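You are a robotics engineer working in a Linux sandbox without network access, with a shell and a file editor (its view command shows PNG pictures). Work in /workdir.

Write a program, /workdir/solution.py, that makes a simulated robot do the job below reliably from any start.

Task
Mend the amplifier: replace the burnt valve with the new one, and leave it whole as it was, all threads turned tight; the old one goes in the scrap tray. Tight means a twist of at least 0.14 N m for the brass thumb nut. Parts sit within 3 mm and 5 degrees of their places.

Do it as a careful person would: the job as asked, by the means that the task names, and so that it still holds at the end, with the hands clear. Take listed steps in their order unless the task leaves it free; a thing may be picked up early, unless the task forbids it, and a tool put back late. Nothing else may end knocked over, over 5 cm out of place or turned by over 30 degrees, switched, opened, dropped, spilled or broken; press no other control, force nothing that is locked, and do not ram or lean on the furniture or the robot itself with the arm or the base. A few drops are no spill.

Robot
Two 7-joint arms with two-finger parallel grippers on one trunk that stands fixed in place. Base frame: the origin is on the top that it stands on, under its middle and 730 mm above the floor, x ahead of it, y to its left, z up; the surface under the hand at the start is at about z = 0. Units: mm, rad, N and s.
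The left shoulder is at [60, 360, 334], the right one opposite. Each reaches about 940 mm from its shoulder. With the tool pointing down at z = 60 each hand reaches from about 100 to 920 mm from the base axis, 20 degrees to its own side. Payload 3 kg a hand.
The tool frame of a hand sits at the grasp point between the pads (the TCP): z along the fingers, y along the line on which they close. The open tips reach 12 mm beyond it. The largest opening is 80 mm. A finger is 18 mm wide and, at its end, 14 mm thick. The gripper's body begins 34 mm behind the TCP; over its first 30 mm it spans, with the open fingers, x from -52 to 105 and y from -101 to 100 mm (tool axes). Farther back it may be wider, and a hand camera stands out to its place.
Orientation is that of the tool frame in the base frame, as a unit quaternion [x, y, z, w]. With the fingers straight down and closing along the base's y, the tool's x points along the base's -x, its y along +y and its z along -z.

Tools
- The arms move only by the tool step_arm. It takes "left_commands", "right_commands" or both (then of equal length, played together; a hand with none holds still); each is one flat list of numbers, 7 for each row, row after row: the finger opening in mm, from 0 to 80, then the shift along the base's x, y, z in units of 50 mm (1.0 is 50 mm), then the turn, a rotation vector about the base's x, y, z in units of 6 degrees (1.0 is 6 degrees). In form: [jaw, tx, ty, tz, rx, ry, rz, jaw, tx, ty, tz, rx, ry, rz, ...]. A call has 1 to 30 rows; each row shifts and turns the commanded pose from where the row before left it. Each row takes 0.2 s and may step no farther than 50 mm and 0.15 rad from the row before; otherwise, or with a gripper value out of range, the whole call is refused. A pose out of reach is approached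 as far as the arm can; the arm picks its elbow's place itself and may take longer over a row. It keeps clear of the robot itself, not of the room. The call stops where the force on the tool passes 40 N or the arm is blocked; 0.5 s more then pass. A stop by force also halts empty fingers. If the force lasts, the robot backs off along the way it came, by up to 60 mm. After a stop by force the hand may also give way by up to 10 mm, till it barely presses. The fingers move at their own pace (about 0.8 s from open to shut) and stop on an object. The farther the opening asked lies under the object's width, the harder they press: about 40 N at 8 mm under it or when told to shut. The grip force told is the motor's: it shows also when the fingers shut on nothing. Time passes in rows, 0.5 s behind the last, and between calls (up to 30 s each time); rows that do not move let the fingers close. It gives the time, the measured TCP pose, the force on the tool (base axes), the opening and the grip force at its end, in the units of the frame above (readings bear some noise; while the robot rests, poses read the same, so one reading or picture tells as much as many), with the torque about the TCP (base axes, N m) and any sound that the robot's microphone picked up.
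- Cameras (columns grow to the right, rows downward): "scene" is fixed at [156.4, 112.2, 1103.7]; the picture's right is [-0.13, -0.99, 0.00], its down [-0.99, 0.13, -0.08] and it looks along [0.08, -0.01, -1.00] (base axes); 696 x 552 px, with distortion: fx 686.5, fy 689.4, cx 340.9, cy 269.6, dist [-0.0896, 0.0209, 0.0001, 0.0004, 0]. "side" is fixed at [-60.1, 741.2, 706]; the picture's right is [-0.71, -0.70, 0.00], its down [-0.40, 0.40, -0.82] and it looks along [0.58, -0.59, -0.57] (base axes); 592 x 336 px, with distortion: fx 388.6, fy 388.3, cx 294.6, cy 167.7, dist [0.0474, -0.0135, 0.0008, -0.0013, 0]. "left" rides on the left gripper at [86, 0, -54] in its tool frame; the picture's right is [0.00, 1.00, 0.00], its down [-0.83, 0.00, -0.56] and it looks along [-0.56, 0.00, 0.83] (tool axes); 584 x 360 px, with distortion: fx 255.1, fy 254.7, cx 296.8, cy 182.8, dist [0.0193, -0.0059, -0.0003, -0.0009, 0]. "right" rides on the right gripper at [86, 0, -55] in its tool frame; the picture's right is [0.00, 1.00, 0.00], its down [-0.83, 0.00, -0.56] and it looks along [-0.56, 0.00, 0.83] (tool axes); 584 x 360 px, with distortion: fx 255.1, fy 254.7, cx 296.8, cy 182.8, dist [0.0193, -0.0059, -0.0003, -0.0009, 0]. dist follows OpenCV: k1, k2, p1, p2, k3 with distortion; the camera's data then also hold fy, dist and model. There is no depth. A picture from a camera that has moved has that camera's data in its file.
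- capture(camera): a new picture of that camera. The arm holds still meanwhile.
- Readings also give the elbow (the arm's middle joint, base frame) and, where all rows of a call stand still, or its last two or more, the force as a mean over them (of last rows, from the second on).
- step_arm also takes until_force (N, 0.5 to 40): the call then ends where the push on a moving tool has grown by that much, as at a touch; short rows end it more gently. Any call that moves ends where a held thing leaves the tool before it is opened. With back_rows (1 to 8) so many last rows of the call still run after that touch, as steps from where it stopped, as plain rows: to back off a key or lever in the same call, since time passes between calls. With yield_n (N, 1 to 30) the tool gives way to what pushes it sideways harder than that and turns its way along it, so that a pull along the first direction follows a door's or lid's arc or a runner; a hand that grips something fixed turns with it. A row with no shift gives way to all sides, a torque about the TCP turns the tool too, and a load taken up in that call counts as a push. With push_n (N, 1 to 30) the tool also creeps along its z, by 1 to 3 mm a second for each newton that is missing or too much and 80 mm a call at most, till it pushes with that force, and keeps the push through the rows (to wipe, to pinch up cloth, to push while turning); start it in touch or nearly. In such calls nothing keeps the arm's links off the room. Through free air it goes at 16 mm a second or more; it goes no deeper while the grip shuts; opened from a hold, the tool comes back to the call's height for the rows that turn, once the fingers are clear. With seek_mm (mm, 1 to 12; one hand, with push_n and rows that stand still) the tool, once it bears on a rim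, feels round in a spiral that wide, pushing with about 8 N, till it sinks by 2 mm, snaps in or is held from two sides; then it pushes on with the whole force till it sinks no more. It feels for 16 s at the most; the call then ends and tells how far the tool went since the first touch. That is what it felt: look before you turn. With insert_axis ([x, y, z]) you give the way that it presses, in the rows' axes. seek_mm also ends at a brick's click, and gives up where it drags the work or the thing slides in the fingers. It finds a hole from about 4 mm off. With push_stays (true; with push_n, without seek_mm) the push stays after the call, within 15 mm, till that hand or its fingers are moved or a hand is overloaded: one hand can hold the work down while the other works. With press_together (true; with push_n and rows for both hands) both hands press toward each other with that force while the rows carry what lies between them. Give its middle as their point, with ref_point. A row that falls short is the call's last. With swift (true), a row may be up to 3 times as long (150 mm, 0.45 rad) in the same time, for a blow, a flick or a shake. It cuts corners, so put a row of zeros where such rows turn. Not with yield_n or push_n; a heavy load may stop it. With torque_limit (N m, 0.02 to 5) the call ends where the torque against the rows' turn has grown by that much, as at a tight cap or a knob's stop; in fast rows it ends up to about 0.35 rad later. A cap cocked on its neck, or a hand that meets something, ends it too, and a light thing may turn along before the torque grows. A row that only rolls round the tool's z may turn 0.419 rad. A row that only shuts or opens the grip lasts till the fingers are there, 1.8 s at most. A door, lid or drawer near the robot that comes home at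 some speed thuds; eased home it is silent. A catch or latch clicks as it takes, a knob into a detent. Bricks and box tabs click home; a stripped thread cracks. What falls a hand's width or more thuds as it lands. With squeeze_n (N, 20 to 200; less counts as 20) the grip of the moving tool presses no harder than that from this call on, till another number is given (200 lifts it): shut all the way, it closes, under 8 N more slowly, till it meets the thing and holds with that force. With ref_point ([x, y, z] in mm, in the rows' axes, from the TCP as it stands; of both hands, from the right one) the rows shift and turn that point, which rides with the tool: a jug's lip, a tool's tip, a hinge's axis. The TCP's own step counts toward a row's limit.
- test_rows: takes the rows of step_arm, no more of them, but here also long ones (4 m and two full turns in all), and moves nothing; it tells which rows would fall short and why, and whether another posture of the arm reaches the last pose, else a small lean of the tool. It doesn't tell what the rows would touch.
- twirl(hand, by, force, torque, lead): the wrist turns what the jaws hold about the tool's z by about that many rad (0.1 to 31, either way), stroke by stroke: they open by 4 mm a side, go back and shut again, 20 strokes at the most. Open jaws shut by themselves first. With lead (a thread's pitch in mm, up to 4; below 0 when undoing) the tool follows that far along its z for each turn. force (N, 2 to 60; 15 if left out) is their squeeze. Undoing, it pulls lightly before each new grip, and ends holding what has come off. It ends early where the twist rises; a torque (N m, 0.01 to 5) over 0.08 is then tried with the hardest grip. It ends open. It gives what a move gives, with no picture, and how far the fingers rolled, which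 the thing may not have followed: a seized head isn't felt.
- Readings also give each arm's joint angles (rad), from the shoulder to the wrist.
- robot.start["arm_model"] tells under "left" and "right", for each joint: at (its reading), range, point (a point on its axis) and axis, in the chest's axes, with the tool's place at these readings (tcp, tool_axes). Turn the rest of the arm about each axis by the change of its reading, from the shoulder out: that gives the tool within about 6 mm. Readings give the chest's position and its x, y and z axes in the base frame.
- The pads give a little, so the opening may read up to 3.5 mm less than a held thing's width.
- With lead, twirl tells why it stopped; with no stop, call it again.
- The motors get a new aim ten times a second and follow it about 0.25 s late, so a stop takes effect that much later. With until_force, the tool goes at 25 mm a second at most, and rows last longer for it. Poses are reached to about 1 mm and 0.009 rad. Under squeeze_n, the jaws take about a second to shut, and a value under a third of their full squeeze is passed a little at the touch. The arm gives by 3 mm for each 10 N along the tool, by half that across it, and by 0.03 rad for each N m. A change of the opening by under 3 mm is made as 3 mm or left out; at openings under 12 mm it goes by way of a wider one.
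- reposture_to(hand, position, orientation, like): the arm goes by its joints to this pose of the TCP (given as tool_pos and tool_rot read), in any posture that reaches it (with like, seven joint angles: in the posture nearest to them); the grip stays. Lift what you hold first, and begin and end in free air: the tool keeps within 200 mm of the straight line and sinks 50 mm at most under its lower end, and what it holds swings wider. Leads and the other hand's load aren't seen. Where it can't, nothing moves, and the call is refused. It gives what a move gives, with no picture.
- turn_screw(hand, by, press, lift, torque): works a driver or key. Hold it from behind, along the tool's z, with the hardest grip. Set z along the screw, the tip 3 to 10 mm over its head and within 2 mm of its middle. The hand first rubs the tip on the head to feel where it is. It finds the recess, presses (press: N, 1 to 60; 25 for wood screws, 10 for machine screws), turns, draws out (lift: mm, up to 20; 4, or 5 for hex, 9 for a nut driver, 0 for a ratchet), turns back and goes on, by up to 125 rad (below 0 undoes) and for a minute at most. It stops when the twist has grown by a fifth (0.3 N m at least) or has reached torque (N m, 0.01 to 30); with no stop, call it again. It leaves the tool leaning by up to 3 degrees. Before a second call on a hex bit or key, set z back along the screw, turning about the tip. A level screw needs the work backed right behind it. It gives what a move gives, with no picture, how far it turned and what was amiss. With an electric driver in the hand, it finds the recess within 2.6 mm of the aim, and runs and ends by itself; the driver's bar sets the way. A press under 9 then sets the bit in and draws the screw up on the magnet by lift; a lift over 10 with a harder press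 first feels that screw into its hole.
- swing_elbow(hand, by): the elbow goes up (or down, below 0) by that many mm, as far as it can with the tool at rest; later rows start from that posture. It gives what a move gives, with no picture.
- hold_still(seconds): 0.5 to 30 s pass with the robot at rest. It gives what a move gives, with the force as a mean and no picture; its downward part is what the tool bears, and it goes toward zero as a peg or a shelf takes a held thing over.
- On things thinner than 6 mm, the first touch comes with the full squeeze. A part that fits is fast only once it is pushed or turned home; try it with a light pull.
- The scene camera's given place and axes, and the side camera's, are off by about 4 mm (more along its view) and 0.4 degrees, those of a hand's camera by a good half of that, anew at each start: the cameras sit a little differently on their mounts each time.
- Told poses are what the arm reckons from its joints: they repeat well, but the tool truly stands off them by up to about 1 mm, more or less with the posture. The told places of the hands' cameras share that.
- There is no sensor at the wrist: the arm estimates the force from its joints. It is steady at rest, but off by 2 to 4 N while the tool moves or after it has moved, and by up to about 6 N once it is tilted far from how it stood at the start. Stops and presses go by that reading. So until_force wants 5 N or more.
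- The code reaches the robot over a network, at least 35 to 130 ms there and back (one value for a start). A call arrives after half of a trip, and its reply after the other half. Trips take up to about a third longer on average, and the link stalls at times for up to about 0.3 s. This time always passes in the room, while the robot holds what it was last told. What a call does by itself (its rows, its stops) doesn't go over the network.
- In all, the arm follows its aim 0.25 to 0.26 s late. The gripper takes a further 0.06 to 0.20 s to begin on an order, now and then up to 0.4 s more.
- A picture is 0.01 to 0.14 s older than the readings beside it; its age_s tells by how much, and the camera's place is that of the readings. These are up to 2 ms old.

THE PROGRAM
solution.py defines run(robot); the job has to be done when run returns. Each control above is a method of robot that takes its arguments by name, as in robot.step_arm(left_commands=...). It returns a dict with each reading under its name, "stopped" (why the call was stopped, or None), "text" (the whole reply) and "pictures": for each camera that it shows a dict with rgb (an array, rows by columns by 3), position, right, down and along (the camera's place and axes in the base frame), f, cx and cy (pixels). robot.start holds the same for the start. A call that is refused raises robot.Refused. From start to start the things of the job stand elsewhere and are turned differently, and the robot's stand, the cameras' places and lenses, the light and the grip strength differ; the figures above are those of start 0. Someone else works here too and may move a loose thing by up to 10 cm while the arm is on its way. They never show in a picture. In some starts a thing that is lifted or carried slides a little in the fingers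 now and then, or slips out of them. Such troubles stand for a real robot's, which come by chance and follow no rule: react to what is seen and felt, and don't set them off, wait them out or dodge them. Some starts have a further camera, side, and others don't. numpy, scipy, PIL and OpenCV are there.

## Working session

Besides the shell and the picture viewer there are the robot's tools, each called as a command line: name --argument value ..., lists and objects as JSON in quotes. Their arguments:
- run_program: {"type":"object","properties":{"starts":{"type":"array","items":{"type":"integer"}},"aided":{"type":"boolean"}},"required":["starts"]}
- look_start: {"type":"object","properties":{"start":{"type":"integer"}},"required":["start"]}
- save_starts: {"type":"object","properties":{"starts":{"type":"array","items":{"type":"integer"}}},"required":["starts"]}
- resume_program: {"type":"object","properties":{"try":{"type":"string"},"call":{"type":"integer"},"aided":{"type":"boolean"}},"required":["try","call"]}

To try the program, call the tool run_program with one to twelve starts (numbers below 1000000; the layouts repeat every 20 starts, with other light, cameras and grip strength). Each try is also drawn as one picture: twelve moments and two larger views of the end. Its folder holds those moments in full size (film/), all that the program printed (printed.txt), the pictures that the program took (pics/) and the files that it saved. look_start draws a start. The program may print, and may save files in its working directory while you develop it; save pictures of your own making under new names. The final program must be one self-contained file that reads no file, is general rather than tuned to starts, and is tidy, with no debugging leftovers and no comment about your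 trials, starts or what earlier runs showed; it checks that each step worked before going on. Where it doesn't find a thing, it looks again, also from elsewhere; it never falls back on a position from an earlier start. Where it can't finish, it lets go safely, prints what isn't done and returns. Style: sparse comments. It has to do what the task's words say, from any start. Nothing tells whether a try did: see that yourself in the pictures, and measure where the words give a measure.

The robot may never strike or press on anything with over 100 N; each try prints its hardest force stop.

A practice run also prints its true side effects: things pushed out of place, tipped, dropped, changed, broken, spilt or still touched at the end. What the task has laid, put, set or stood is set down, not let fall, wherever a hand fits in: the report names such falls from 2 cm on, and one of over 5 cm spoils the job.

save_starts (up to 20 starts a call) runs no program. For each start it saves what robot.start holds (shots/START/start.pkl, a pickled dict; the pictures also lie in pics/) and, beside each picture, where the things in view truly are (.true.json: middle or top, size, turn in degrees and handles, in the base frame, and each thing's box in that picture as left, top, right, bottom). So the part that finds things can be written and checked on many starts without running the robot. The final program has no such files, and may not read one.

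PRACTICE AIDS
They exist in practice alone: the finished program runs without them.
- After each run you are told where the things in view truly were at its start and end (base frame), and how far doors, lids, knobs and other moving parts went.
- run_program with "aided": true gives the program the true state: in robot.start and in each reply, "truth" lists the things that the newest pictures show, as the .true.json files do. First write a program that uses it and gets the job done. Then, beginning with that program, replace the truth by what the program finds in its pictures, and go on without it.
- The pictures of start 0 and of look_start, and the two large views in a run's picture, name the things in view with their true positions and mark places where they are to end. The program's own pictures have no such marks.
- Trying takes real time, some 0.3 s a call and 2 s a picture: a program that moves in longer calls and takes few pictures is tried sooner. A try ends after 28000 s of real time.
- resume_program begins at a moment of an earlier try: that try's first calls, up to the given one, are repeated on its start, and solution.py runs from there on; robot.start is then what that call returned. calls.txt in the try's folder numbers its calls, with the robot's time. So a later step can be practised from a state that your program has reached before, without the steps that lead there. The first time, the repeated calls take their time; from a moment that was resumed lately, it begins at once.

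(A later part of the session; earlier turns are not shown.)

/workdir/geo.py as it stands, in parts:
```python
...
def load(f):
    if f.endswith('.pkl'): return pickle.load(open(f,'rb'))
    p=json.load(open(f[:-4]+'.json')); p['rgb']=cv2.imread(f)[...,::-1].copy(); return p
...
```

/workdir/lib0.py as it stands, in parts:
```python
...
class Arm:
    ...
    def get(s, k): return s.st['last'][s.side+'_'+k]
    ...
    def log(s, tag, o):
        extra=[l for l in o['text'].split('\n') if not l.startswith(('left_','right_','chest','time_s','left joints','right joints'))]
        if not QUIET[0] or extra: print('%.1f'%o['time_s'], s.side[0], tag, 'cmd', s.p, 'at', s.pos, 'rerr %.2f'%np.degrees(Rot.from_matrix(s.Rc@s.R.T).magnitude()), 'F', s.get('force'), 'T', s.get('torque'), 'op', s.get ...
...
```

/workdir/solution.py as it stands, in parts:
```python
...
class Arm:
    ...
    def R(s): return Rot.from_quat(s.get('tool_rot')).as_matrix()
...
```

View /workdir/v/m.png

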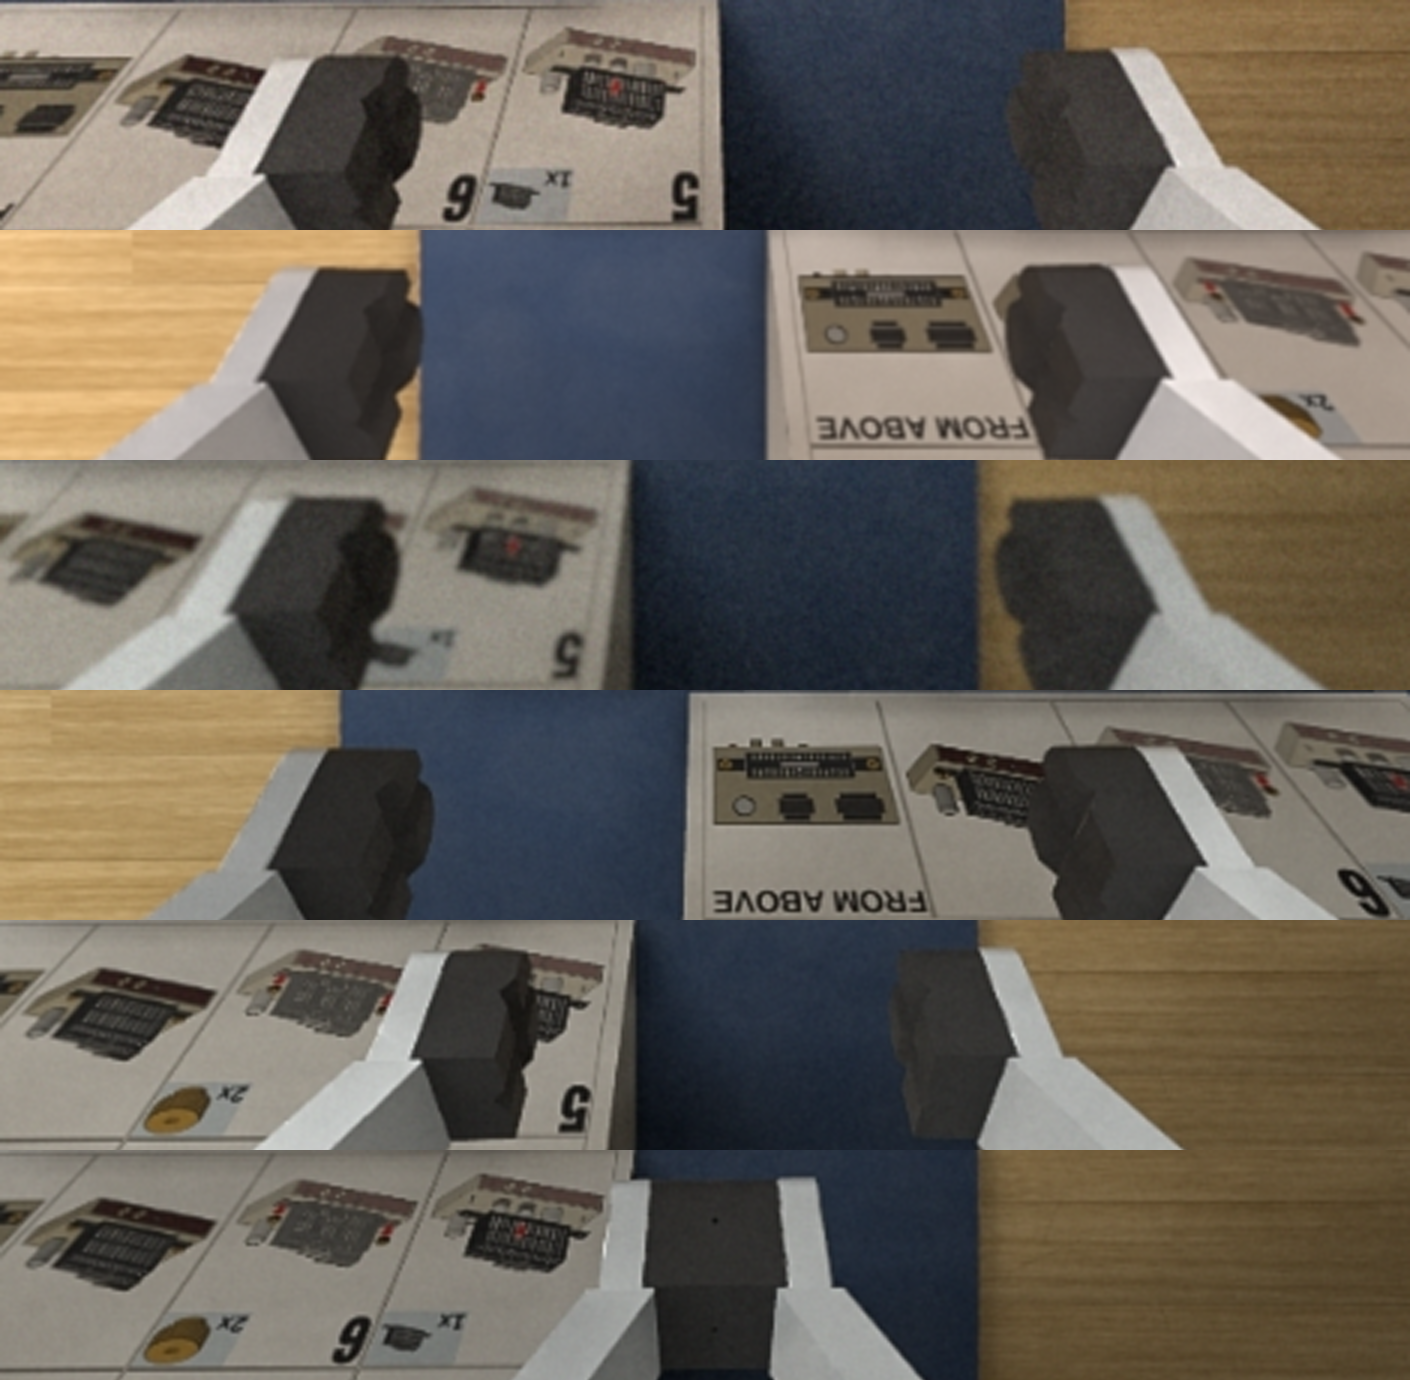

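```bash
cd /workdir; mkdir -p src; cat > src/a_base.py <<'EOF'
"""Replaces the burnt valve of the amplifier. Lengths in mm, angles in degrees."""
import cv2
import numpy as np
from scipy import ndimage
from scipy.optimize import least_squares
from scipy.spatial.transform import Rotation

X, Y, Z = np.eye(3)
DOWN = np.diag([-1.0, 1.0, -1.0])


class Stuck(Exception):
    pass


def turn(axis, angle):
    return Rotation.from_rotvec(np.radians(angle) * axis).as_matrix()


def rz(angle):
    return turn(Z, angle)


def ry(angle):
    return turn(Y, angle)


def rx(angle):
    return turn(X, angle)


def wrap(angle):
    return (angle + 180) % 360 - 180


def at(p, z):
    return np.array([p[0], p[1], z], float)


def unit(v):
    return v / np.linalg.norm(v, axis=-1, keepdims=True)


def apart(a, b):
    return float(np.hypot(a[0] - b[0], a[1] - b[1]))


def bearing(v):
    return float(np.degrees(np.arctan2(v[1], v[0])))


def place(pose, points):
    """Points of a thing that stands at pose = (x, y, yaw), in the base frame."""
    return np.asarray(points, float) @ rz(pose[2]).T + at(pose, 0)


EOF
cat > src/b_view.py <<'EOF'
class View:
    """A picture of a hand camera, with the pose and opening of that hand."""

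    def __init__(self, picture, tcp, axes, opening, offset):
        self.rgb = picture["rgb"].astype(np.float32)
        self.tcp, self.tool, self.opening = tcp, axes, opening
        self.eye = np.array(picture["position"], float) + axes @ offset
        self.axes = Rotation.from_matrix([picture[k] for k in ("right", "down", "along")]).as_matrix()
        self.focal = np.array([picture["f"], picture.get("fy", picture["f"])])
        self.centre = np.array([picture["cx"], picture["cy"]])
        self.dist = np.array(picture.get("dist", np.zeros(5)), float)
        r, g, b = np.moveaxis(cv2.GaussianBlur(self.rgb, (0, 0), 0.8), 2, 0) + 6
        self.grey = (r + g + b) / 3
        self.light = np.log(self.grey)
        self.warm = (r - b) / (r + b)
        self.red = (r - g) / (r + g)
        self.free = self.beside_fingers()

    def beside_fingers(self):
        mask = np.ones(self.grey.shape, np.uint8)
        for side in (1, -1):
            for part in FINGER_PARTS:
                corners = [(x, side * (self.opening / 2 + y), z) for x in (-11, 11) for y, z in part]
                hull = cv2.convexHull(self.project(self.from_tool(corners)).astype(np.int32))
                cv2.fillConvexPoly(mask, hull, 0)
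        mask[[0, -1]] = mask[:, [0, -1]] = 0
        return mask.astype(np.float32)

    def from_tool(self, points):
        return np.asarray(points, float) @ self.tool.T + self.tcp

    def project(self, points):
        p = (np.asarray(points, float) - self.eye) @ self.axes.T
        xy = np.clip(p[..., :2] / np.maximum(p[..., 2:], 1), -2, 2)
        x, y, (k1, k2, p1, p2, k3) = xy[..., 0], xy[..., 1], self.dist
        r = x * x + y * y
        bend = 1 + r * (k1 + r * (k2 + r * k3))
        u = x * bend + 2 * p1 * x * y + p2 * (r + 2 * x * x)
        v = y * bend + 2 * p2 * x * y + p1 * (r + 2 * y * y)
        return np.stack([u, v], -1) * self.focal + self.centre

    @staticmethod
    def pixels(image, uv):
        return ndimage.map_coordinates(image, [uv[..., 1], uv[..., 0]], order=1)

    def sample(self, image, points):
        """Values of the image at these points; nan where they are out of sight."""
        uv = self.project(points)
        return np.where(self.pixels(self.free, uv) > 0.99, self.pixels(image, uv), np.nan)


def segment(a, b, step=3.0):
    """Pairs of near points along an edge that is brighter on its left, as the camera sees it."""
    a, b = np.array(a, float), np.array(b, float)
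    count = max(2, int(np.linalg.norm(b - a) / step))
    points = a + (b - a) * (np.arange(count)[:, None] + 0.5) / count
    return np.stack([points, points + 0.2 * unit(b - a)], 1)


def rectangle(x0, x1, y0, y1, z, step=3.0, corner=0.0):
    c = corner
    return np.concatenate([segment((x0 + c, y0, z), (x1 - c, y0, z), step), segment((x1, y0 + c, z), (x1, y1 - c, z), step),
                           segment((x1 - c, y1, z), (x0 + c, y1, z), step), segment((x0, y1 - c, z), (x0, y0 + c, z), step)])


def ring(radius, z, count=48):
    a = np.linspace(0, 2 * np.pi, count, endpoint=False)[:, None] + [0, 0.01]
    return np.stack([radius * np.cos(a), radius * np.sin(a), z + 0 * a], -1)


def fit_edges(view, image, outline, guess, reaches, contrast, spread=None, masked=True):
    """Fits outline(x) to the edges of the image. Returns x and the share of it that lies on an edge."""
    x = guess = np.array(guess, float)
    pull = np.zeros(len(x)) if spread is None else 1 / np.array(spread, float)
    for reach in reaches:
        uv = view.project(outline(x))
        normal = unit(uv[:, 1] - uv[:, 0])[:, ::-1] * [1, -1]
        steps = np.arange(-reach - 1, reach + 1.01, 0.5)
        line = uv[:, :1] + steps[:, None] * normal[:, None]
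        profile = view.pixels(image, line)
        slope = profile[:, 4:] - profile[:, :-4]
        best = np.argmax(slope[:, 1:-1] * (1 - 0.4 * (steps[3:-3] / reach) ** 2), 1) + 1
        a, b, c = (slope[np.arange(len(best)), best + k] for k in (-1, 0, 1))
        shift = steps[best + 2] + 0.25 * np.clip((a - c) / np.minimum(a - 2 * b + c, -1e-6), -2, 2)
        seen = view.pixels(view.free if masked else np.ones_like(image), line).min(1) > 0.99
        good = seen & (b > contrast)
        if good.sum() < 2 * len(x) + 2:
            return x, 0.0
        found, normal = (uv[:, 0] + shift[:, None] * normal)[good], normal[good]

        def misfit(x):
            return ((view.project(outline(x)[good, 0]) - found) * normal).sum(1)

        x = least_squares(lambda d: np.r_[misfit(x + d), (x + d - guess) * pull], 0 * x,
                          loss="cauchy", f_scale=max(0.5, reach / 4), max_nfev=25).x + x
    return x, float((np.abs(misfit(x)) < 1).sum() / max(seen.sum(), 0.4 * len(seen)))


EOF
cat > dev.py <<'EOF'
import glob,pickle,sys,os
import numpy as np
np.set_printoptions(precision=2,suppress=True,linewidth=200)
for f in sorted(glob.glob('/workdir/src/[a-z]_*.py')): exec(compile(open(f).read(),f,'exec'))
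def loadv(f,opening=None,offset=None):
    p=pickle.load(open(f,'rb'))
    v=View(p,p['tcp'],p['R'],p.get('opening',80) if opening is None else opening,p.get('offset',np.zeros(3)) if offset is None else offset); v.truth=p.get('truth'); v.pic=p
    return v
def tr(v,name): return [t for t in v.truth if t['name']==name and 'centre' in t]
def draw(v,pts,sc=4,half=None,img=None,col=(0,255,0),label=None):
    uv=v.project(np.asarray(pts,float).reshape(-1,3)); c=(uv.min(0)+uv.max(0))/2
    half=half or int((uv.max(0)-uv.min(0)).max()/2+10)
    hx,hy=(half,half) if np.isscalar(half) else half
    M=np.array([[sc,0,sc*(hx-c[0])],[0,sc,sc*(hy-c[1])]],float)
    src=v.rgb[...,::-1] if img is None else img
    im=cv2.warpAffine(np.clip(src,0,255).astype(np.uint8),M,(int(2*hx*sc),int(2*hy*sc)),flags=cv2.INTER_CUBIC)
    if im.ndim==2: im=cv2.cvtColor(im,cv2.COLOR_GRAY2BGR)
    for u in uv@M[:,:2].T+M[:,2]: cv2.circle(im,(int(round(u[0])),int(round(u[1]))),1,col,-1)
    if label: cv2.putText(im,label,(3,12),0,.42,(0,255,255),1)
    return im
def sheet(ims,cols,out='/workdir/v/m.png'):
    h=max(i.shape[0] for i in ims);w=max(i.shape[1] for i in ims)
    ims=[cv2.copyMakeBorder(i,0,h-i.shape[0],0,w-i.shape[1],0) for i in ims]
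    while len(ims)%cols: ims.append(ims[0]*0)
    cv2.imwrite(out,np.vstack([np.hstack(ims[i:i+cols]) for i in range(0,len(ims),cols)]))
EOF
cat > src/a_const.py <<'EOF'
FINGER_PARTS = ([(-2, 13), (16, 13), (16, -12), (-2, -12)], [(-2, -8), (17, -8), (34, -36), (-2, -36)])
EOF
cat > t.py <<'EOF'
from dev import *
# kink by hand: back-project onto x=9 plane
for f,op,pts in (('runs/026_start34/fL0.pkl',0,[(651,1182-1150),(643,1286-1150),(655,1290-1150),(660,1365-1150),(780,1182-1150),(790,1286-1150)]),('runs/026_start34/fL50.pkl',50,[(447,955-920),(411,1057-920),(420,1062-920),(450,1135-920),(979,950-920),(1018,1055-920)]),('runs/026_start29/fL80.pkl',80,[(315,62),(258,173),(265,178),(297,228),(1112,52),(1177,165)])):
    v=loadv(f,op)
    for u in pts:
        uv=(np.array(u)+.5)/3-.5+[60,245]
        d=np.r_[(uv-v.centre)/v.focal,1]@v.axes@v.tool; e=(v.eye-v.tcp)@v.tool
        P=e+d*(9-e[0])/d[0]; print(op,P,abs(P[1])-op/2)
v=loadv('runs/026_start29/fL80.pkl',80); im=v.rgb[...,::-1]*(.5+.5*v.free[...,None]); cv2.imwrite('v/m.png',im)
print(v.pic['right'],v.pic['position'],v.pic['age_s'])
EOF
python t.py
```

```text
0 [ 9.   -8.16  9.42] 8.16364548575055
0 [ 9.   -8.11 -4.8 ] 8.105072376773693
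0 [ 9.   -6.77 -5.28] 6.76783863738468
0 [  9.    -5.77 -13.45] 5.769564817514324
0 [9.   7.88 9.41] 7.876085142174485
0 [ 9.    7.92 -4.8 ] 7.916625864605059
50 [  9.   -33.41   8.96] 8.405102820786581
50 [  9.   -33.36  -4.91] 8.36159584437803
50 [  9.   -32.19  -5.51] 7.194082029776773
50 [  9.   -26.7  -13.45] 1.7017234514732245
50 [ 9.   32.7   9.72] 7.700645220233156
50 [ 9.   32.8  -4.69] 7.797084569489215
80 [  9.   -48.16   5.63] 8.1566523870017
80 [  9.   -48.11  -8.46] 8.106354680001367
80 [  9.   -47.1   -9.01] 7.104183218594741
80 [  9.   -41.43 -14.19] 1.4319944955613053
80 [ 9.   48.59  7.32] 8.586219180911279
80 [ 9.   49.16 -7.38] 9.157789908485348
[-0.  1.  0.] [398.6 329.5 469.5] 0.038[ WARN:0@0.259] global loadsave.cpp:1063 imwrite_ Unsupported depth image for selected encoder is fallbacked to CV_8U.
```

View /workdir/v/m.png

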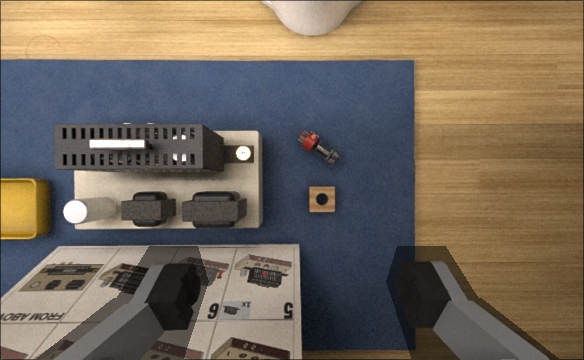

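```bash
cd /workdir; cat > t.py <<'EOF'
from dev import *
def pad_borders(opening,a=8.1,b=7.0,zb=-6.3):
    h=opening/2
    return np.concatenate([segment((9,h+a,7),(9,h+a,-4),.7),segment((7.5,h+b,zb),(-4,h+b,zb),.7),
      segment((9,-h-a,-4),(9,-h-a,7),.7),segment((-4,-h-b,zb),(7.5,-h-b,zb),.7)])
def calib(v,**k):
    B=pad_borders(v.opening,**k)
    return fit_edges(v,v.grey,lambda d:v.from_tool(B-d),[0,0,0],(12,6,3,2),4,spread=(5,5,5),masked=False),B
ims=[];D=[]
for d in sorted(glob.glob('runs/026_*')):
    for n in 'LR':
        out=[]
        for op in (80,50,20):
            v=loadv(f'{d}/f{n}{op}.pkl',op); (x,q),B=calib(v); out+=[*x,q]
            if op==80 and len(ims)<8: ims.append(draw(v,v.from_tool(B-x)[:,0],2,(150,40)))
        D.append(out); print(d[-2:],n,np.array(out))
D=np.array(D); print(D.mean(0),D.std(0)); print((D[:,:3]-D[:,4:7]).std(0))
sheet(ims,2)
EOF
python t.py
```

```text
29 L [-1.23  0.13  1.88  0.76 -1.67 -0.08  2.38  1.   -3.96 -0.1   3.59  1.  ]
29 R [-3.15 -0.19  0.88  1.   -4.19 -0.28  1.5   1.   -6.37 -0.3   2.71  1.  ]
30 L [-3.21 -2.42  2.72  0.89 -4.33 -2.21  3.23  1.   -6.54 -2.06  4.49  1.  ]
30 R [-0.95  0.86 -3.72  1.   -2.07  0.89 -3.09  1.   -4.33  0.91 -1.63  1.  ]
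31 L [-3.29  1.61  1.46  1.   -4.02  1.48  1.83  1.   -6.1   1.41  3.    1.  ]
31 R [ 5.99  1.2  -0.06  0.66 -2.57 -3.68  4.92  1.   16.18  0.9  -7.38  0.66]
34 L [ 1.09  0.24 -2.2   1.    0.17  0.31 -1.69  1.   -2.11  0.3  -0.41  0.98]
34 R [-2.15  0.22 -3.85  1.   -3.34  0.21 -3.26  1.   -5.49  0.24 -1.93  1.  ]
37 L [-1.66 -0.84  1.67  1.   -3.02 -0.83  2.39  1.   -5.16 -0.8   3.58  1.  ]
37 R [-1.09 -1.08 -0.16  1.   -2.28 -0.96  0.53  1.   -4.47 -0.94  1.79  1.  ]
38 L [ 0.51 -0.51 -0.82  1.   -0.7  -0.51 -0.17  1.   -3.07 -0.5   1.15  1.  ]
38 R [-4.66  1.52  1.76  1.   -5.57  1.73  2.14  1.   -7.71  1.68  3.39  1.  ]
49 L [-2.57 -1.54  2.08  1.   -3.46 -1.51  2.49  1.   -5.71 -1.47  3.71  1.  ]
49 R [-1.88  0.09 -1.62  1.   -2.74  0.16 -1.18  1.   -4.96  0.2   0.15  1.  ]
50 L [-1.05  0.57 -1.79  1.   -1.87  0.59 -1.28  1.   -4.1   0.59 -0.02  1.  ]
50 R [-0.46  1.68  3.22  0.71  3.1   2.25  0.96  0.58  9.9   2.01 -3.72  0.65]
51 L [-4.25  1.92 -2.26  1.   -5.39  1.94 -1.42  1.   -7.61  1.92 -0.28  1.  ]
51 R [-2.04 -1.08 -2.39  1.   -2.88 -0.97 -1.9   1.   -5.14 -0.94 -0.58  1.  ]
54 L [-1.53 -0.74  1.79  1.   -2.41 -0.81  2.23  1.   -4.62 -0.77  3.43  1.  ]
54 R [-1.01  0.87  2.29  1.   -2.03  0.83  2.82  1.   -4.22  0.79  3.97  1.  ]
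57 L [-2.02  1.38  1.77  1.   -3.    1.41  2.2   1.   -5.17  1.38  3.38  1.  ]
57 R [-2.44  1.24 -0.25  1.   -3.34  1.27  0.18  1.   -5.47  1.29  1.45  1.  ]
58 L [-2.5   0.89 -2.4   1.   -3.37  0.88 -1.95  1.   -5.56  0.89 -0.63  1.  ]
58 R [-2.39  1.32 -0.62  1.   -3.29  1.28 -0.11  1.   -5.43  1.24  1.14  1.  ]
[-1.58  0.31 -0.03  0.96 -2.68  0.14  0.57  0.98 -3.63  0.33  1.01  0.97] [2.04 1.13 2.07 0.1  1.75 1.38 2.13 0.08 5.25 1.09 2.78 0.1 ]
[1.81 0.99 1.08]
```

View /workdir/v/m.png

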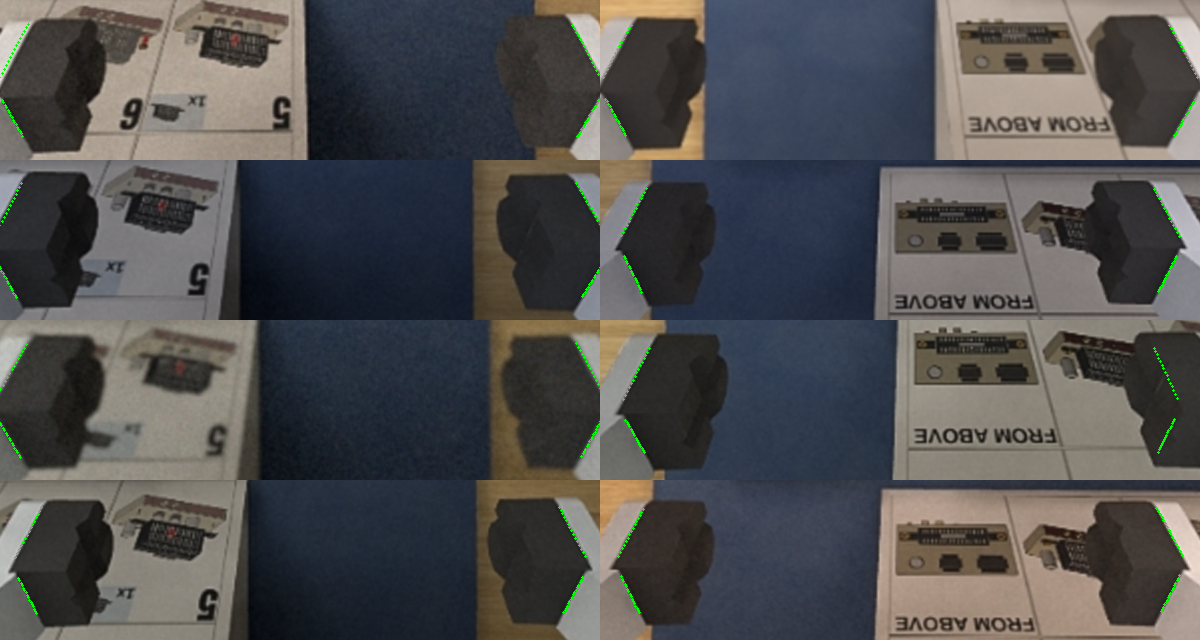

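```bash
cd /workdir; cat > t.py <<'EOF'
from dev import *
def pad_borders(opening,a=8.1,b=7.0,zb=-6.3,xa=9):
    h=opening/2
    return np.concatenate([segment((xa,h+a,6),(xa,h+a,-4),.7),segment((7,h+b,zb),(-4,h+b,zb),.7),
      segment((xa,-h-a,-4),(xa,-h-a,6),.7),segment((-4,-h-b,zb),(7,-h-b,zb),.7)])
def calib(v,x0=None,**k):
    B=pad_borders(v.opening,**k)
    if x0 is None:
        g=np.arange(-7,7.1,1.)
        tries=np.stack(np.meshgrid(g,g,g),-1).reshape(-1,3)
        P=B[::3,0]; out=np.sign(P[:,1:2])*Y*.9
        sides=[v.pixels(v.light,v.project(v.from_tool(P+s*out-tries[:,None]))) for s in (1,-1)]
        x0=tries[np.argmax(np.minimum(sides[0]-sides[1],.6).mean(1))]
    return fit_edges(v,v.grey,lambda d:v.from_tool(B-d),x0,(3,2),4,masked=False),B
V=[[loadv(f'{d}/f{n}{op}.pkl',op) for op in (80,50,20)] for d in sorted(glob.glob('runs/026_*')) for n in 'LR']
X0=[calib(v[0])[0][0] for v in V]
def allx(k,first=False):
    return np.array([[np.r_[calib(w,None if first else x0,**k)[0]] for w in v] for v,x0 in zip(V,X0)])
k=dict(a=8.1,b=7.,zb=-6.3,xa=9)
for it in range(3):
    D=allx(k,True); m=D.mean(0); print(k); print(m, D[...,3].min(),(D[:,0]-D[:,1]).std(0),(D[:,0]-D[:,2]).std(0))
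    # dx(op) = c - 77*da/(op/2+8); dz similarly
    h=np.array([40,25,10.])
    ca=np.linalg.lstsq(np.c_[np.ones(3),77/(h+8)],m[:,0],rcond=None)[0]; cb=np.linalg.lstsq(np.c_[np.ones(3),-48/(h+7)],m[:,2],rcond=None)[0]
    k=dict(a=k['a']-ca[1],b=k['b']-cb[1],zb=k['zb']-cb[0],xa=k['xa']-ca[0])
print(D[:,0,:3].std(0))
EOF
python t.py
```

```text
{'a': 8.1, 'b': 7.0, 'zb': -6.3, 'xa': 9}
[[-2.19 -0.07  0.33  0.99]
 [-3.15 -0.06  0.85  1.  ]
 [-5.35 -0.05  2.08  1.  ]] 0.7586206896551724 [0.2  0.1  0.12 0.05] [0.21 0.13 0.14 0.05]
{'a': np.float64(9.271981282611954), 'b': np.float64(7.9626209633810365), 'zb': np.float64(-5.675378562959782), 'xa': np.float64(9.354797526011726)}
[[ 0.02 -0.07 -0.02  0.99]
 [-0.19 -0.06  0.06  1.  ]
 [-0.38 -0.06  0.09  1.  ]] 0.7586206896551724 [0.18 0.1  0.12 0.05] [0.19 0.12 0.11 0.05]
{'a': np.float64(9.409792440364319), 'b': np.float64(8.01854793132693), 'zb': np.float64(-5.616665635312744), 'xa': np.float64(9.160299716965868)}
[[ 0.04 -0.07 -0.02  0.99]
 [-0.08 -0.07  0.03  1.  ]
 [-0.03 -0.06 -0.01  1.  ]] 0.7586206896551724 [0.18 0.1  0.12 0.05] [0.19 0.12 0.11 0.05]
[1.69 1.43 2.67]
```

```bash
cd /workdir; cat >> src/b_view.py <<'EOF'
def camera_offset(view):
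    """How far the camera truly sits off its told place (tool axes), from the borders of the finger pads."""
    a, b = view.opening / 2 + 9.4, view.opening / 2 + 8.0
    borders = np.concatenate([segment((9.2, a, 6), (9.2, a, -4), 0.7), segment((7, b, -5.6), (-4, b, -5.6), 0.7),
                              segment((9.2, -a, -4), (9.2, -a, 6), 0.7), segment((-4, -b, -5.6), (7, -b, -5.6), 0.7)])
    span = np.arange(-9.0, 9.1)
    trials = np.stack(np.meshgrid(span, span, span), -1).reshape(-1, 1, 3)
    points = borders[::3, 0]
    outward = 0.9 * np.sign(points[:, 1:2]) * Y
    finger, pad = (view.pixels(view.light, view.project(view.from_tool(points + s * outward - trials))) for s in (1, -1))
    guess = trials[np.argmax(np.minimum(finger - pad, 0.6).mean(1)), 0]
    return fit_edges(view, view.grey, lambda d: view.from_tool(borders - d), guess, (3, 2), 4, masked=False)


EOF
cat > t.py <<'EOF'
from dev import *
OFF={}
for d in sorted(glob.glob('runs/026_*')):
    for n in 'LR': OFF[d,n]=camera_offset(loadv(f'{d}/f{n}50.pkl',50))[0]
pickle.dump(OFF,open('v/off026.pkl','wb'))
ims=[]
for d in sorted(glob.glob('runs/026_*')):
    for n in 'LR':
        v=loadv(f'{d}/sv{n}.pkl',80,OFF[d,n]); y0=tr(v,'valve cage')[0]['centre'][1]
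        s=1 if n=='L' else -1
        pts={'mat':(230,y0+s*300,10),'shade':(560,y0+s*235,10),'wood':(300,y0+s*480,0),'chas':(390,y0+s*135,60),'tray':(439,y0-290,14),'block':(412,y0+235,26),'cage':(352,y0+s*60,154)}
        print(d[-2:],n,' '.join('%s %.0f %.2f %.2f|'%(k,v.sample(v.grey,[p])[0],v.sample(v.warm,[p])[0],v.sample(v.red,[p])[0]) for k,p in pts.items()))
        if len(ims)<6:
            ims.append(np.hstack([np.clip(128+v.warm*200,0,255),np.clip(128+v.red*250,0,255)]).astype(np.uint8))
sheet([cv2.resize(i,None,fx=.6,fy=.6) for i in ims],2)
EOF
python t.py
```

```text
29 L mat 92 -0.21 -0.09| shade 50 -0.19 -0.08| wood 126 0.30 0.11| chas 165 0.11 0.04| tray 165 0.49 0.11| block 133 0.28 0.12| cage 102 0.03 0.02|
29 R mat 89 -0.20 -0.08| shade 73 -0.21 -0.09| wood 190 0.23 0.09| chas 190 0.11 0.04| tray 150 0.48 0.12| block 117 0.29 0.12| cage 68 0.04 0.03|
30 L mat 80 -0.29 -0.12| shade 46 -0.28 -0.12| wood 116 0.22 0.08| chas 151 0.03 0.01| tray nan nan nan| block 111 0.20 0.08| cage 80 -0.05 -0.01|
30 R mat 74 -0.26 -0.10| shade 56 -0.27 -0.11| wood 146 0.19 0.08| chas 162 0.06 0.03| tray 117 0.43 0.10| block 99 0.25 0.11| cage 72 -0.02 0.01|
31 L mat 79 -0.23 -0.12| shade 50 -0.21 -0.09| wood 118 0.27 0.09| chas 156 0.08 0.02| tray nan nan nan| block 120 0.26 0.09| cage 87 0.01 0.00|
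31 R mat 81 -0.23 -0.10| shade 63 -0.24 -0.11| wood 172 0.21 0.07| chas 168 0.08 0.02| tray 132 0.46 0.10| block 102 0.30 0.11| cage 67 0.01 0.00|
34 L mat 80 -0.23 -0.11| shade 52 -0.21 -0.09| wood 121 0.27 0.08| chas 159 0.09 0.02| tray nan nan nan| block 123 0.26 0.10| cage 87 0.01 0.01|
34 R mat 92 -0.16 -0.05| shade 69 -0.16 -0.05| wood 193 0.29 0.12| chas 201 0.15 0.07| tray 151 0.52 0.15| block 121 0.35 0.16| cage 87 0.08 0.05|
37 L mat 76 -0.25 -0.10| shade 39 -0.23 -0.09| wood 113 0.26 0.08| chas 150 0.07 0.02| tray 161 0.38 0.07| block 116 0.25 0.09| cage 85 0.00 -0.00|
37 R mat 104 -0.23 -0.11| shade 82 -0.24 -0.11| wood 214 0.19 0.06| chas 201 0.08 0.02| tray 162 0.46 0.09| block 113 0.28 0.10| cage 71 0.00 -0.00|
38 L mat 87 -0.21 -0.09| shade 51 -0.21 -0.09| wood 130 0.28 0.10| chas 179 0.09 0.04| tray 156 0.51 0.12| block 135 0.27 0.11| cage 105 0.03 0.03|
38 R mat 102 -0.21 -0.09| shade 79 -0.21 -0.09| wood 194 0.25 0.09| chas 221 0.09 0.03| tray 164 0.47 0.11| block 126 0.30 0.12| cage 84 0.02 0.01|
49 L mat 76 -0.25 -0.11| shade 42 -0.26 -0.14| wood 110 0.25 0.08| chas 146 0.06 0.01| tray 130 0.45 0.08| block 113 0.23 0.09| cage 83 -0.02 -0.01|
49 R mat 89 -0.23 -0.10| shade 72 -0.25 -0.11| wood 181 0.22 0.07| chas 202 0.07 0.02| tray 148 0.46 0.10| block 117 0.28 0.10| cage 74 0.00 0.01|
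50 L mat 83 -0.25 -0.12| shade 49 -0.24 -0.12| wood 118 0.25 0.07| chas 158 0.06 0.01| tray nan nan nan| block 121 0.25 0.09| cage 90 -0.01 -0.01|
50 R mat 88 -0.26 -0.13| shade 67 -0.28 -0.13| wood 187 0.19 0.05| chas 181 0.05 -0.00| tray 142 0.43 0.07| block 101 0.26 0.09| cage 71 -0.04 -0.02|
51 L mat 75 -0.22 -0.09| shade 48 -0.21 -0.09| wood 116 0.27 0.09| chas 143 0.10 0.03| tray nan nan nan| block 113 0.27 0.11| cage 76 0.02 0.01|
51 R mat 71 -0.22 -0.10| shade 54 -0.24 -0.12| wood 149 0.25 0.09| chas 153 0.10 0.03| tray 116 0.48 0.11| block 92 0.29 0.11| cage 64 0.03 0.01|
54 L mat 70 -0.21 -0.09| shade 45 -0.21 -0.09| wood 109 0.29 0.11| chas 144 0.11 0.04| tray nan nan nan| block 112 0.27 0.11| cage 75 0.03 0.02|
54 R mat 89 -0.20 -0.08| shade 71 -0.21 -0.09| wood 186 0.24 0.09| chas 195 0.10 0.04| tray 146 0.48 0.11| block 110 0.31 0.13| cage 78 0.03 0.02|
57 L mat 86 -0.25 -0.11| shade 52 -0.24 -0.11| wood 128 0.25 0.07| chas 176 0.06 0.01| tray 144 0.50 0.08| block 127 0.25 0.09| cage 98 -0.01 -0.01|
57 R mat 97 -0.21 -0.10| shade 74 -0.22 -0.10| wood 184 0.25 0.08| chas 217 0.09 0.02| tray 158 0.47 0.10| block 140 0.29 0.10| cage 85 0.02 0.00|
58 L mat 84 -0.26 -0.11| shade 48 -0.22 -0.09| wood 118 0.25 0.08| chas 158 0.06 0.02| tray 153 0.43 0.08| block 124 0.24 0.09| cage 92 -0.02 -0.02|
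58 R mat 88 -0.26 -0.11| shade 67 -0.27 -0.12| wood 184 0.19 0.06| chas 179 0.06 0.01| tray 142 0.44 0.08| block 96 0.28 0.10| cage 66 -0.01 -0.00|
```

View /workdir/v/m.png

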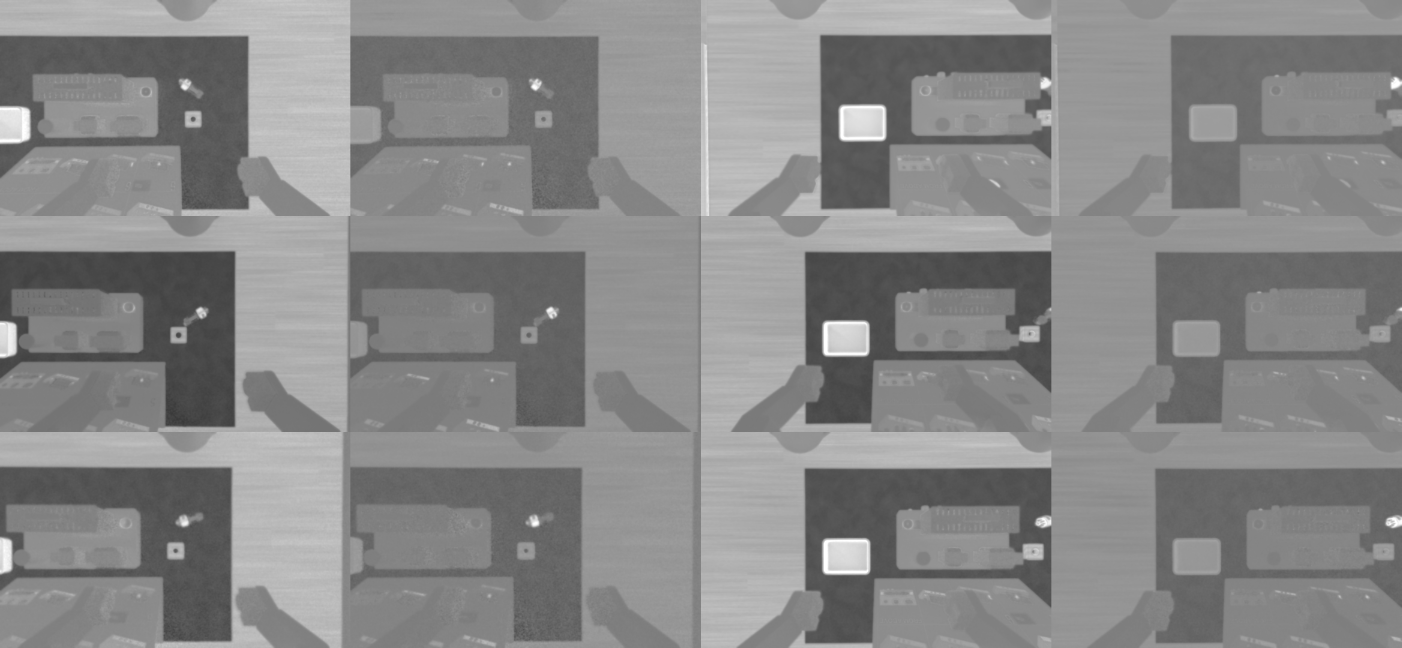

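```bash
cd /workdir; cat > t.py <<'EOF'
from dev import *
OFF=pickle.load(open('v/off026.pkl','rb'))
ims=[]
def ortho(v,img,c,g,z,hx=55,hy=28,res=3):
    a=np.arange(-hx,hx,1/res); b=np.arange(hy,-hy,-1/res)
    P=place((c[0],c[1],g),np.stack(np.broadcast_arrays(a[None],b[:,None],z),-1))
    uv=v.project(P).astype(np.float32)
    return cv2.remap(img,uv[...,0],uv[...,1],cv2.INTER_CUBIC)
for s in (29,30,31,34,37,58):
    d=f'runs/026_start{s}'
    v=loadv(f'{d}/v200.pkl',80,OFF[d,'L']); t=tr(v,'new valve')[0]
    ims+=[np.clip(ortho(v,i,t['centre'],t['yaw'],25),0,255).astype(np.uint8) for i in (v.rgb[...,::-1]*1.4,np.dstack([128+v.warm*250]*3),np.dstack([128+v.red*250]*3))]
    v=loadv(f'{d}/v0a.pkl',44,OFF[d,'L'])
    ims+=[np.clip(ortho(v,v.rgb[...,::-1]*1.4,t['centre'],t['yaw'],25),0,255).astype(np.uint8)]
sheet(ims,4)
EOF
python t.py
```

```text
(no output)
```

View /workdir/v/m.png

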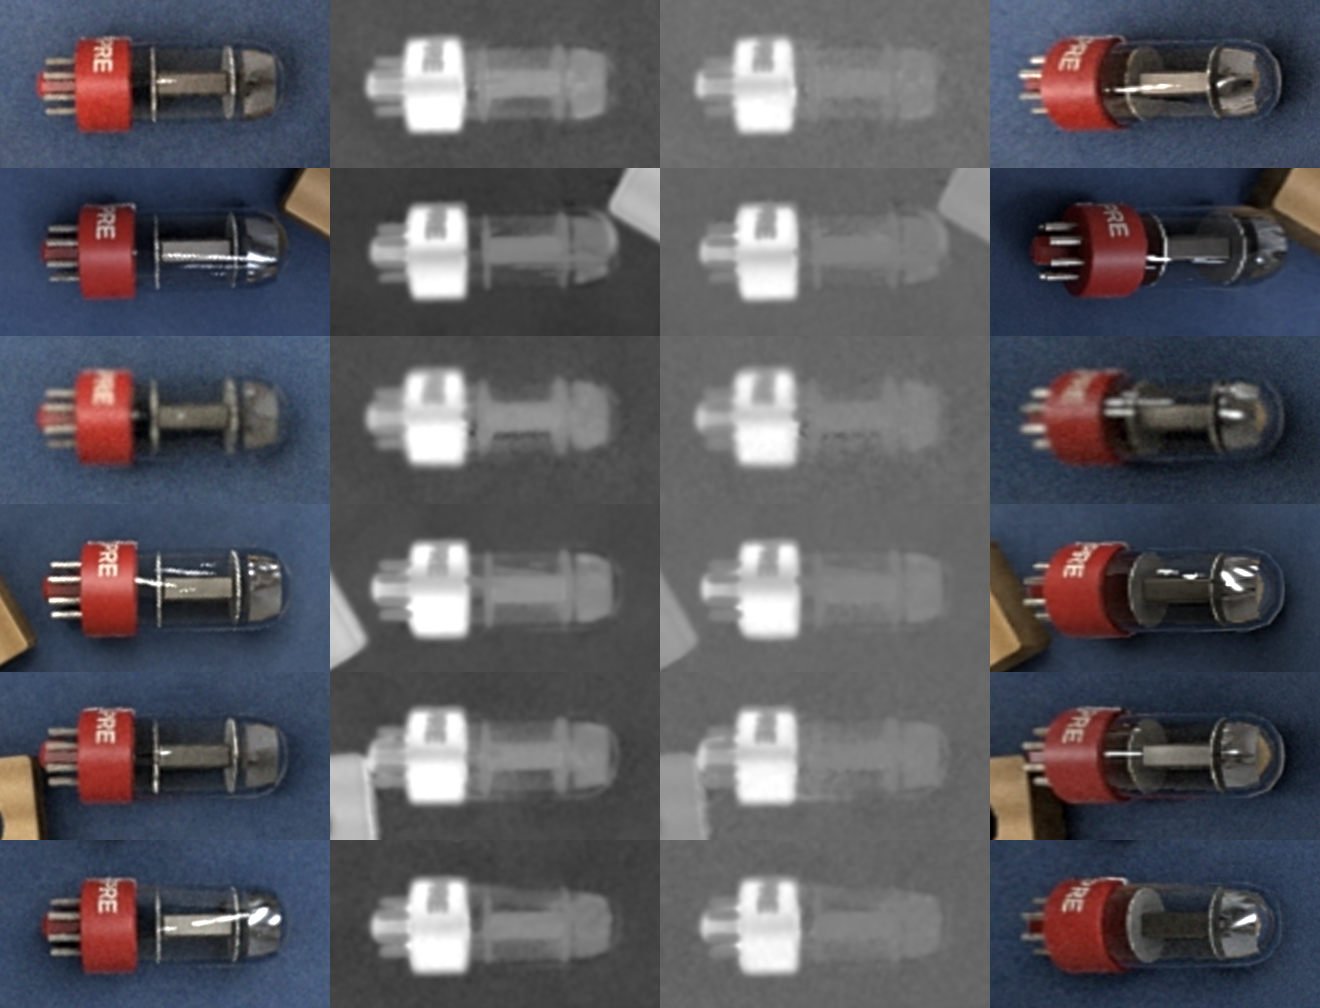

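```bash
cd /workdir; cat > src/e_arm.py <<'EOF'
class Slipped(Exception):
    pass


class Arm:
    """One arm. aim and aim_axes are the pose that it was last told."""

    def __init__(self, robot, side, readings):
        self.robot, self.side, self.readings = robot, side, readings
        self.offset = np.zeros(3)
        self.balance = np.ones(3)
        self.jaw = 80.0
        self.held = None
        self.sync()

    def read(self, name):
        return np.array(self.readings[f"{self.side}_{name}"], float)

    @property
    def tcp(self):
        return self.read("tool_pos")

    @property
    def axes(self):
        return Rotation.from_quat(self.read("tool_rot")).as_matrix()

    @property
    def opening(self):
        return float(self.read("opening"))

    def sync(self):
        self.aim, self.aim_axes = self.tcp, self.axes

    def call(self, name, **arguments):
        reply = getattr(self.robot, name)(**arguments)
        self.readings.update(reply)
        return reply

    def view(self):
        picture = self.call("capture", camera=self.side)["pictures"][self.side]
        return View(picture, self.tcp, self.axes, self.opening, self.offset, self.balance)

    def rows(self, poses):
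        rows, (p0, axes0) = [], (self.aim, self.aim_axes)
        for p, axes in poses:
            spin = Rotation.from_matrix(axes @ axes0.T).as_rotvec(degrees=True)
            rows += [self.jaw, *(p - p0) / 50, *spin / 6]
            p0, axes0 = p, axes
        return {f"{self.side}_commands": [float(v) for v in rows]}

    def between(self, poses, step, swing):
        """The way through these poses, cut into steps."""
        way, (p0, axes0) = [], (self.aim, self.aim_axes)
        for p, axes in poses:
            spin = Rotation.from_matrix(axes @ axes0.T).as_rotvec()
            count = int(np.ceil(max(np.linalg.norm(p - p0) / step, np.degrees(np.linalg.norm(spin)) / swing, 1e-6)))
            way += [(p0 + (p - p0) * k / count, Rotation.from_rotvec(spin * k / count).as_matrix() @ axes0)
                    for k in range(1, count + 1)]
            p0, axes0 = p, axes
        return way

    def reaches(self, poses):
        way = self.between(poses, 1000, 90)
        try:
            return "every row is in reach" in self.robot.test_rows(**self.rows(way))["text"]
        except self.robot.Refused:
            return False

    def follow(self, way, **options):
        """Runs the rows. Returns whether a stop that was asked for ended them."""
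        for first in range(0, len(way), 30):
            part = [(self.aim, self.aim_axes)] + way[first:first + 30]
            reply = self.call("step_arm", **self.rows(part[1:]), **options)
            self.aim, self.aim_axes = part[-1]
            stop = reply["stopped"] or ""
            short = "out of reach" in reply["text"]
            self.heard = reply["text"].partition("heard:")[2].split("\n")[0]
            if "row's line" in stop:
                row = min(int(stop.partition("row ")[2].split()[0].strip(":")), len(part) - 1)
                start, along = part[row - 1][0], part[row][0] - part[row - 1][0]
                self.aim = start + along * ((self.tcp - start) @ along) / max(along @ along, 1e-9)
                self.aim_axes = part[row][1] if np.allclose(part[row][1], part[row - 1][1]) else self.axes
            elif stop or short or "push_n" in options:
                self.sync()
            if self.held and self.opening < self.held - 6:
                self.held = None
                raise Slipped()
            asked = "row's line" in stop or "push_n" in options
            if short or (stop and not asked):
                raise Stuck(f"the {self.side} arm " + ("can't reach" if short else "was stopped"))
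            if stop:
                return True
        return False

    def move(self, p=None, axes=None, step=40.0, swing=7.5, **options):
        pose = (self.aim if p is None else np.array(p, float), self.aim_axes if axes is None else axes)
        return self.follow(self.between([pose], step, swing), **options)

    def shift(self, by, **options):
        return self.move(self.aim + by, **options)

    def settle(self, p, axes=None):
        """Moves there and takes out what the readings show to be left over."""
        self.move(p, axes, step=20)
        p, axes = self.aim, self.aim_axes
        for _ in range(3):
            if apart(self.tcp, p) < 0.35 and Rotation.from_matrix(axes @ self.axes.T).magnitude() < 0.005:
                break
            self.sync()
            self.move(p, axes)

    def rest(self, rows=1, **options):
        return self.follow([(self.aim, self.aim_axes)] * rows, **options)

    def open(self, jaw):
        self.held, self.jaw = None, float(jaw)
        self.rest()

    def grip(self, force):
        self.jaw = 0.0
        self.rest(squeeze_n=force)
        return self.opening


EOF
python - <<'EOF'
import re
s=open('/workdir/src/b_view.py').read()
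s=s.replace("def __init__(self, picture, tcp, axes, opening, offset):\n        self.rgb = picture[\"rgb\"].astype(np.float32)","def __init__(self, picture, tcp, axes, opening, offset, balance):\n        self.rgb = (picture[\"rgb\"] * balance).astype(np.float32)")
s+='''def white_balance(view):
    """Gains that make the white fingers grey."""
    spots = [(9.2, side * (view.opening / 2 + y), z) for side in (1, -1) for y in (10.8, 11.6) for z in range(-3, 6)]
    uv = view.project(view.from_tool(spots))
    colours = np.stack([view.pixels(view.rgb[..., k], uv) for k in range(3)], -1)
    colour = colours[np.argsort(colours.max(1))[:len(colours) // 2]].mean(0)
    return colour.mean() / colour


'''
open('/workdir/src/b_view.py','w').write(s)
s=open('/workdir/dev.py').read()
s=s.replace("if offset is None else offset);","if offset is None else offset,p.get('balance',np.ones(3)));")
open('/workdir/dev.py','w').write(s)
EOF
cat > dbg.py <<'EOF'


# ---- development hooks ----
import pickle as _pk, sys as _sys
np.set_printoptions(precision=2, suppress=True, linewidth=220)
_LOG = []
def log(*a):
    if not _LOG: _LOG.append(open('log.txt', 'w'))
    print(*a, file=_LOG[0], flush=True)
def _where(skip=2):
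    f, names = _sys._getframe(skip), []
    while f:
        n = f.f_code.co_name
        if n == 'run': break
        if not n.startswith(('_', '<')) and n not in ('follow', 'move', 'rest', 'shift', 'view', 'call'): names.append(n)
        f = f.f_back
    return names[::-1]
_N = [0]
_call = Arm.call
def _logged_call(self, name, **kw):
    reply = _call(self, name, **kw); _N[0] += 1
    w = _where()
    if name == 'capture':
        p = reply['pictures'][self.side]
        fn = 'p%04d_%s_%s' % (_N[0], self.side[0], w[-1] if w else 'run')
        _pk.dump({**p, 'tcp': self.tcp, 'R': self.axes, 'opening': self.opening, 'offset': self.offset, 'balance': self.balance, 'truth': reply.get('truth'), 'where': w}, open(fn + '.pkl', 'wb'))
        log(_N[0], '%.1f' % reply['time_s'], 'PIC', fn)
    else:
        extra = [l[:110] for l in reply['text'].split('\n') if not l.startswith(('left_', 'right_', 'chest', 'time_s', 'head pan', 'stops so'))]
        opts = {k: v for k, v in kw.items() if not k.endswith('commands') and name == 'step_arm'}
        log(_N[0], '%.1f' % reply['time_s'], self.side[0], '/'.join(w[-3:]), name if name != 'step_arm' else '', opts or '', 'at', self.tcp, 'F', self.read('force'), 'T', self.read('torque'), 'op', self.opening, self.read('grip_force'), 'j', self.read('joint angles'), extra or '')
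    return reply
Arm.call = _logged_call
def now(readings, name): return [t for t in readings.get('truth') or [] if t['name'] == name and 'centre' in t]
EOF
cat > build.sh <<'EOF'
#!/bin/bash
# build.sh exp | dev | final
cd /workdir
case $1 in
 exp) cat src/[a-e]_*.py dbg.py body.py > solution.py;;
 dev) cat src/[a-z]_*.py dbg.py > solution.py; [ -n "$2" ] && cat $2 >> solution.py;;
 final) cat src/[a-z]_*.py > solution.py;;
esac
python -m py_compile solution.py && wc -l solution.py
EOF
chmod +x build.sh
cat > body.py <<'EOF'
def over(s,phi,t=36): return rz(-s*(90-phi))@ry(-t)@DOWN@rz(180)
def run(robot):
    rd=dict(robot.start); L,R=Arm(robot,'left',rd),Arm(robot,'right',rd)
    y0=now(rd,'valve cage')[0]['centre'][1]
    for A,y in ((L,330),(R,-120)):
        A.jaw=50.; A.move([355,y,370],ry(34)@DOWN); A.rest()
        A.offset=camera_offset(A.view())[0]; A.balance=white_balance(A.view()); log('cal',A.offset,A.balance)
    L.move([340,y0+520,450],DOWN)
    R.move([340,y0,330],ry(34)@DOWN); R.view()
    for A,s in ((R,1),(L,-1)):
        if s<0: R.move([400,y0,330],DOWN); R.move([400,-300,400]); R.move([400,-520,430])
        A.move([400,y0,330],DOWN); nut=np.array([352.3,y0+s*124,80.5]); A.jaw=32.
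        A.move(nut+Z*150,over(s,35)); A.view(); A.settle(nut+Z*40); A.view(); A.settle(nut+Z*15); A.view(); A.settle(nut); A.view()
        a,b=(50,20) if s>0 else (20,50)
        def tz(): A.rest(4); return A.read('torque')[2]
        def yaw(): A.view(); return [t['yaw'] for t in now(rd,'brass thumb nut') if (t['centre'][1]-y0)*s>0]
        for it in range(7):
            hold=it not in (0,5)
            if it==6:
                A.move(axes=over(s,b)); A.grip(40); A.move(axes=over(s,a),swing=4); A.open(32);A.move(axes=over(s,b)); A.grip(40); A.move(axes=over(s,a),swing=4); A.open(32)
            A.move(axes=over(s,a))
            if hold: A.grip(40)
            t0=tz(); stop=A.move(axes=over(s,b),swing=4 if it!=3 else 1.5,**({'torque_limit':.2} if it==4 else {})); t1=A.read('torque')[2]; t2=tz(); g=A.read('grip_force'); w=yaw(); A.open(32); t3=tz()
            log('TW',s,it,hold,'before %.2f end %.2f still %.2f open %.2f'%(t0,t1,t2,t3),g,stop,w)
        A.move(axes=over(s,35)); A.shift(Z*150)
EOF
sed -i 's/            asked = "row.s line" in stop or "push_n" in options/            asked = "row'"'"'s line" in stop or "push_n" in options or "torque_limit" in options/' src/e_arm.py; ./build.sh exp
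```

```text
361 solution.py
```

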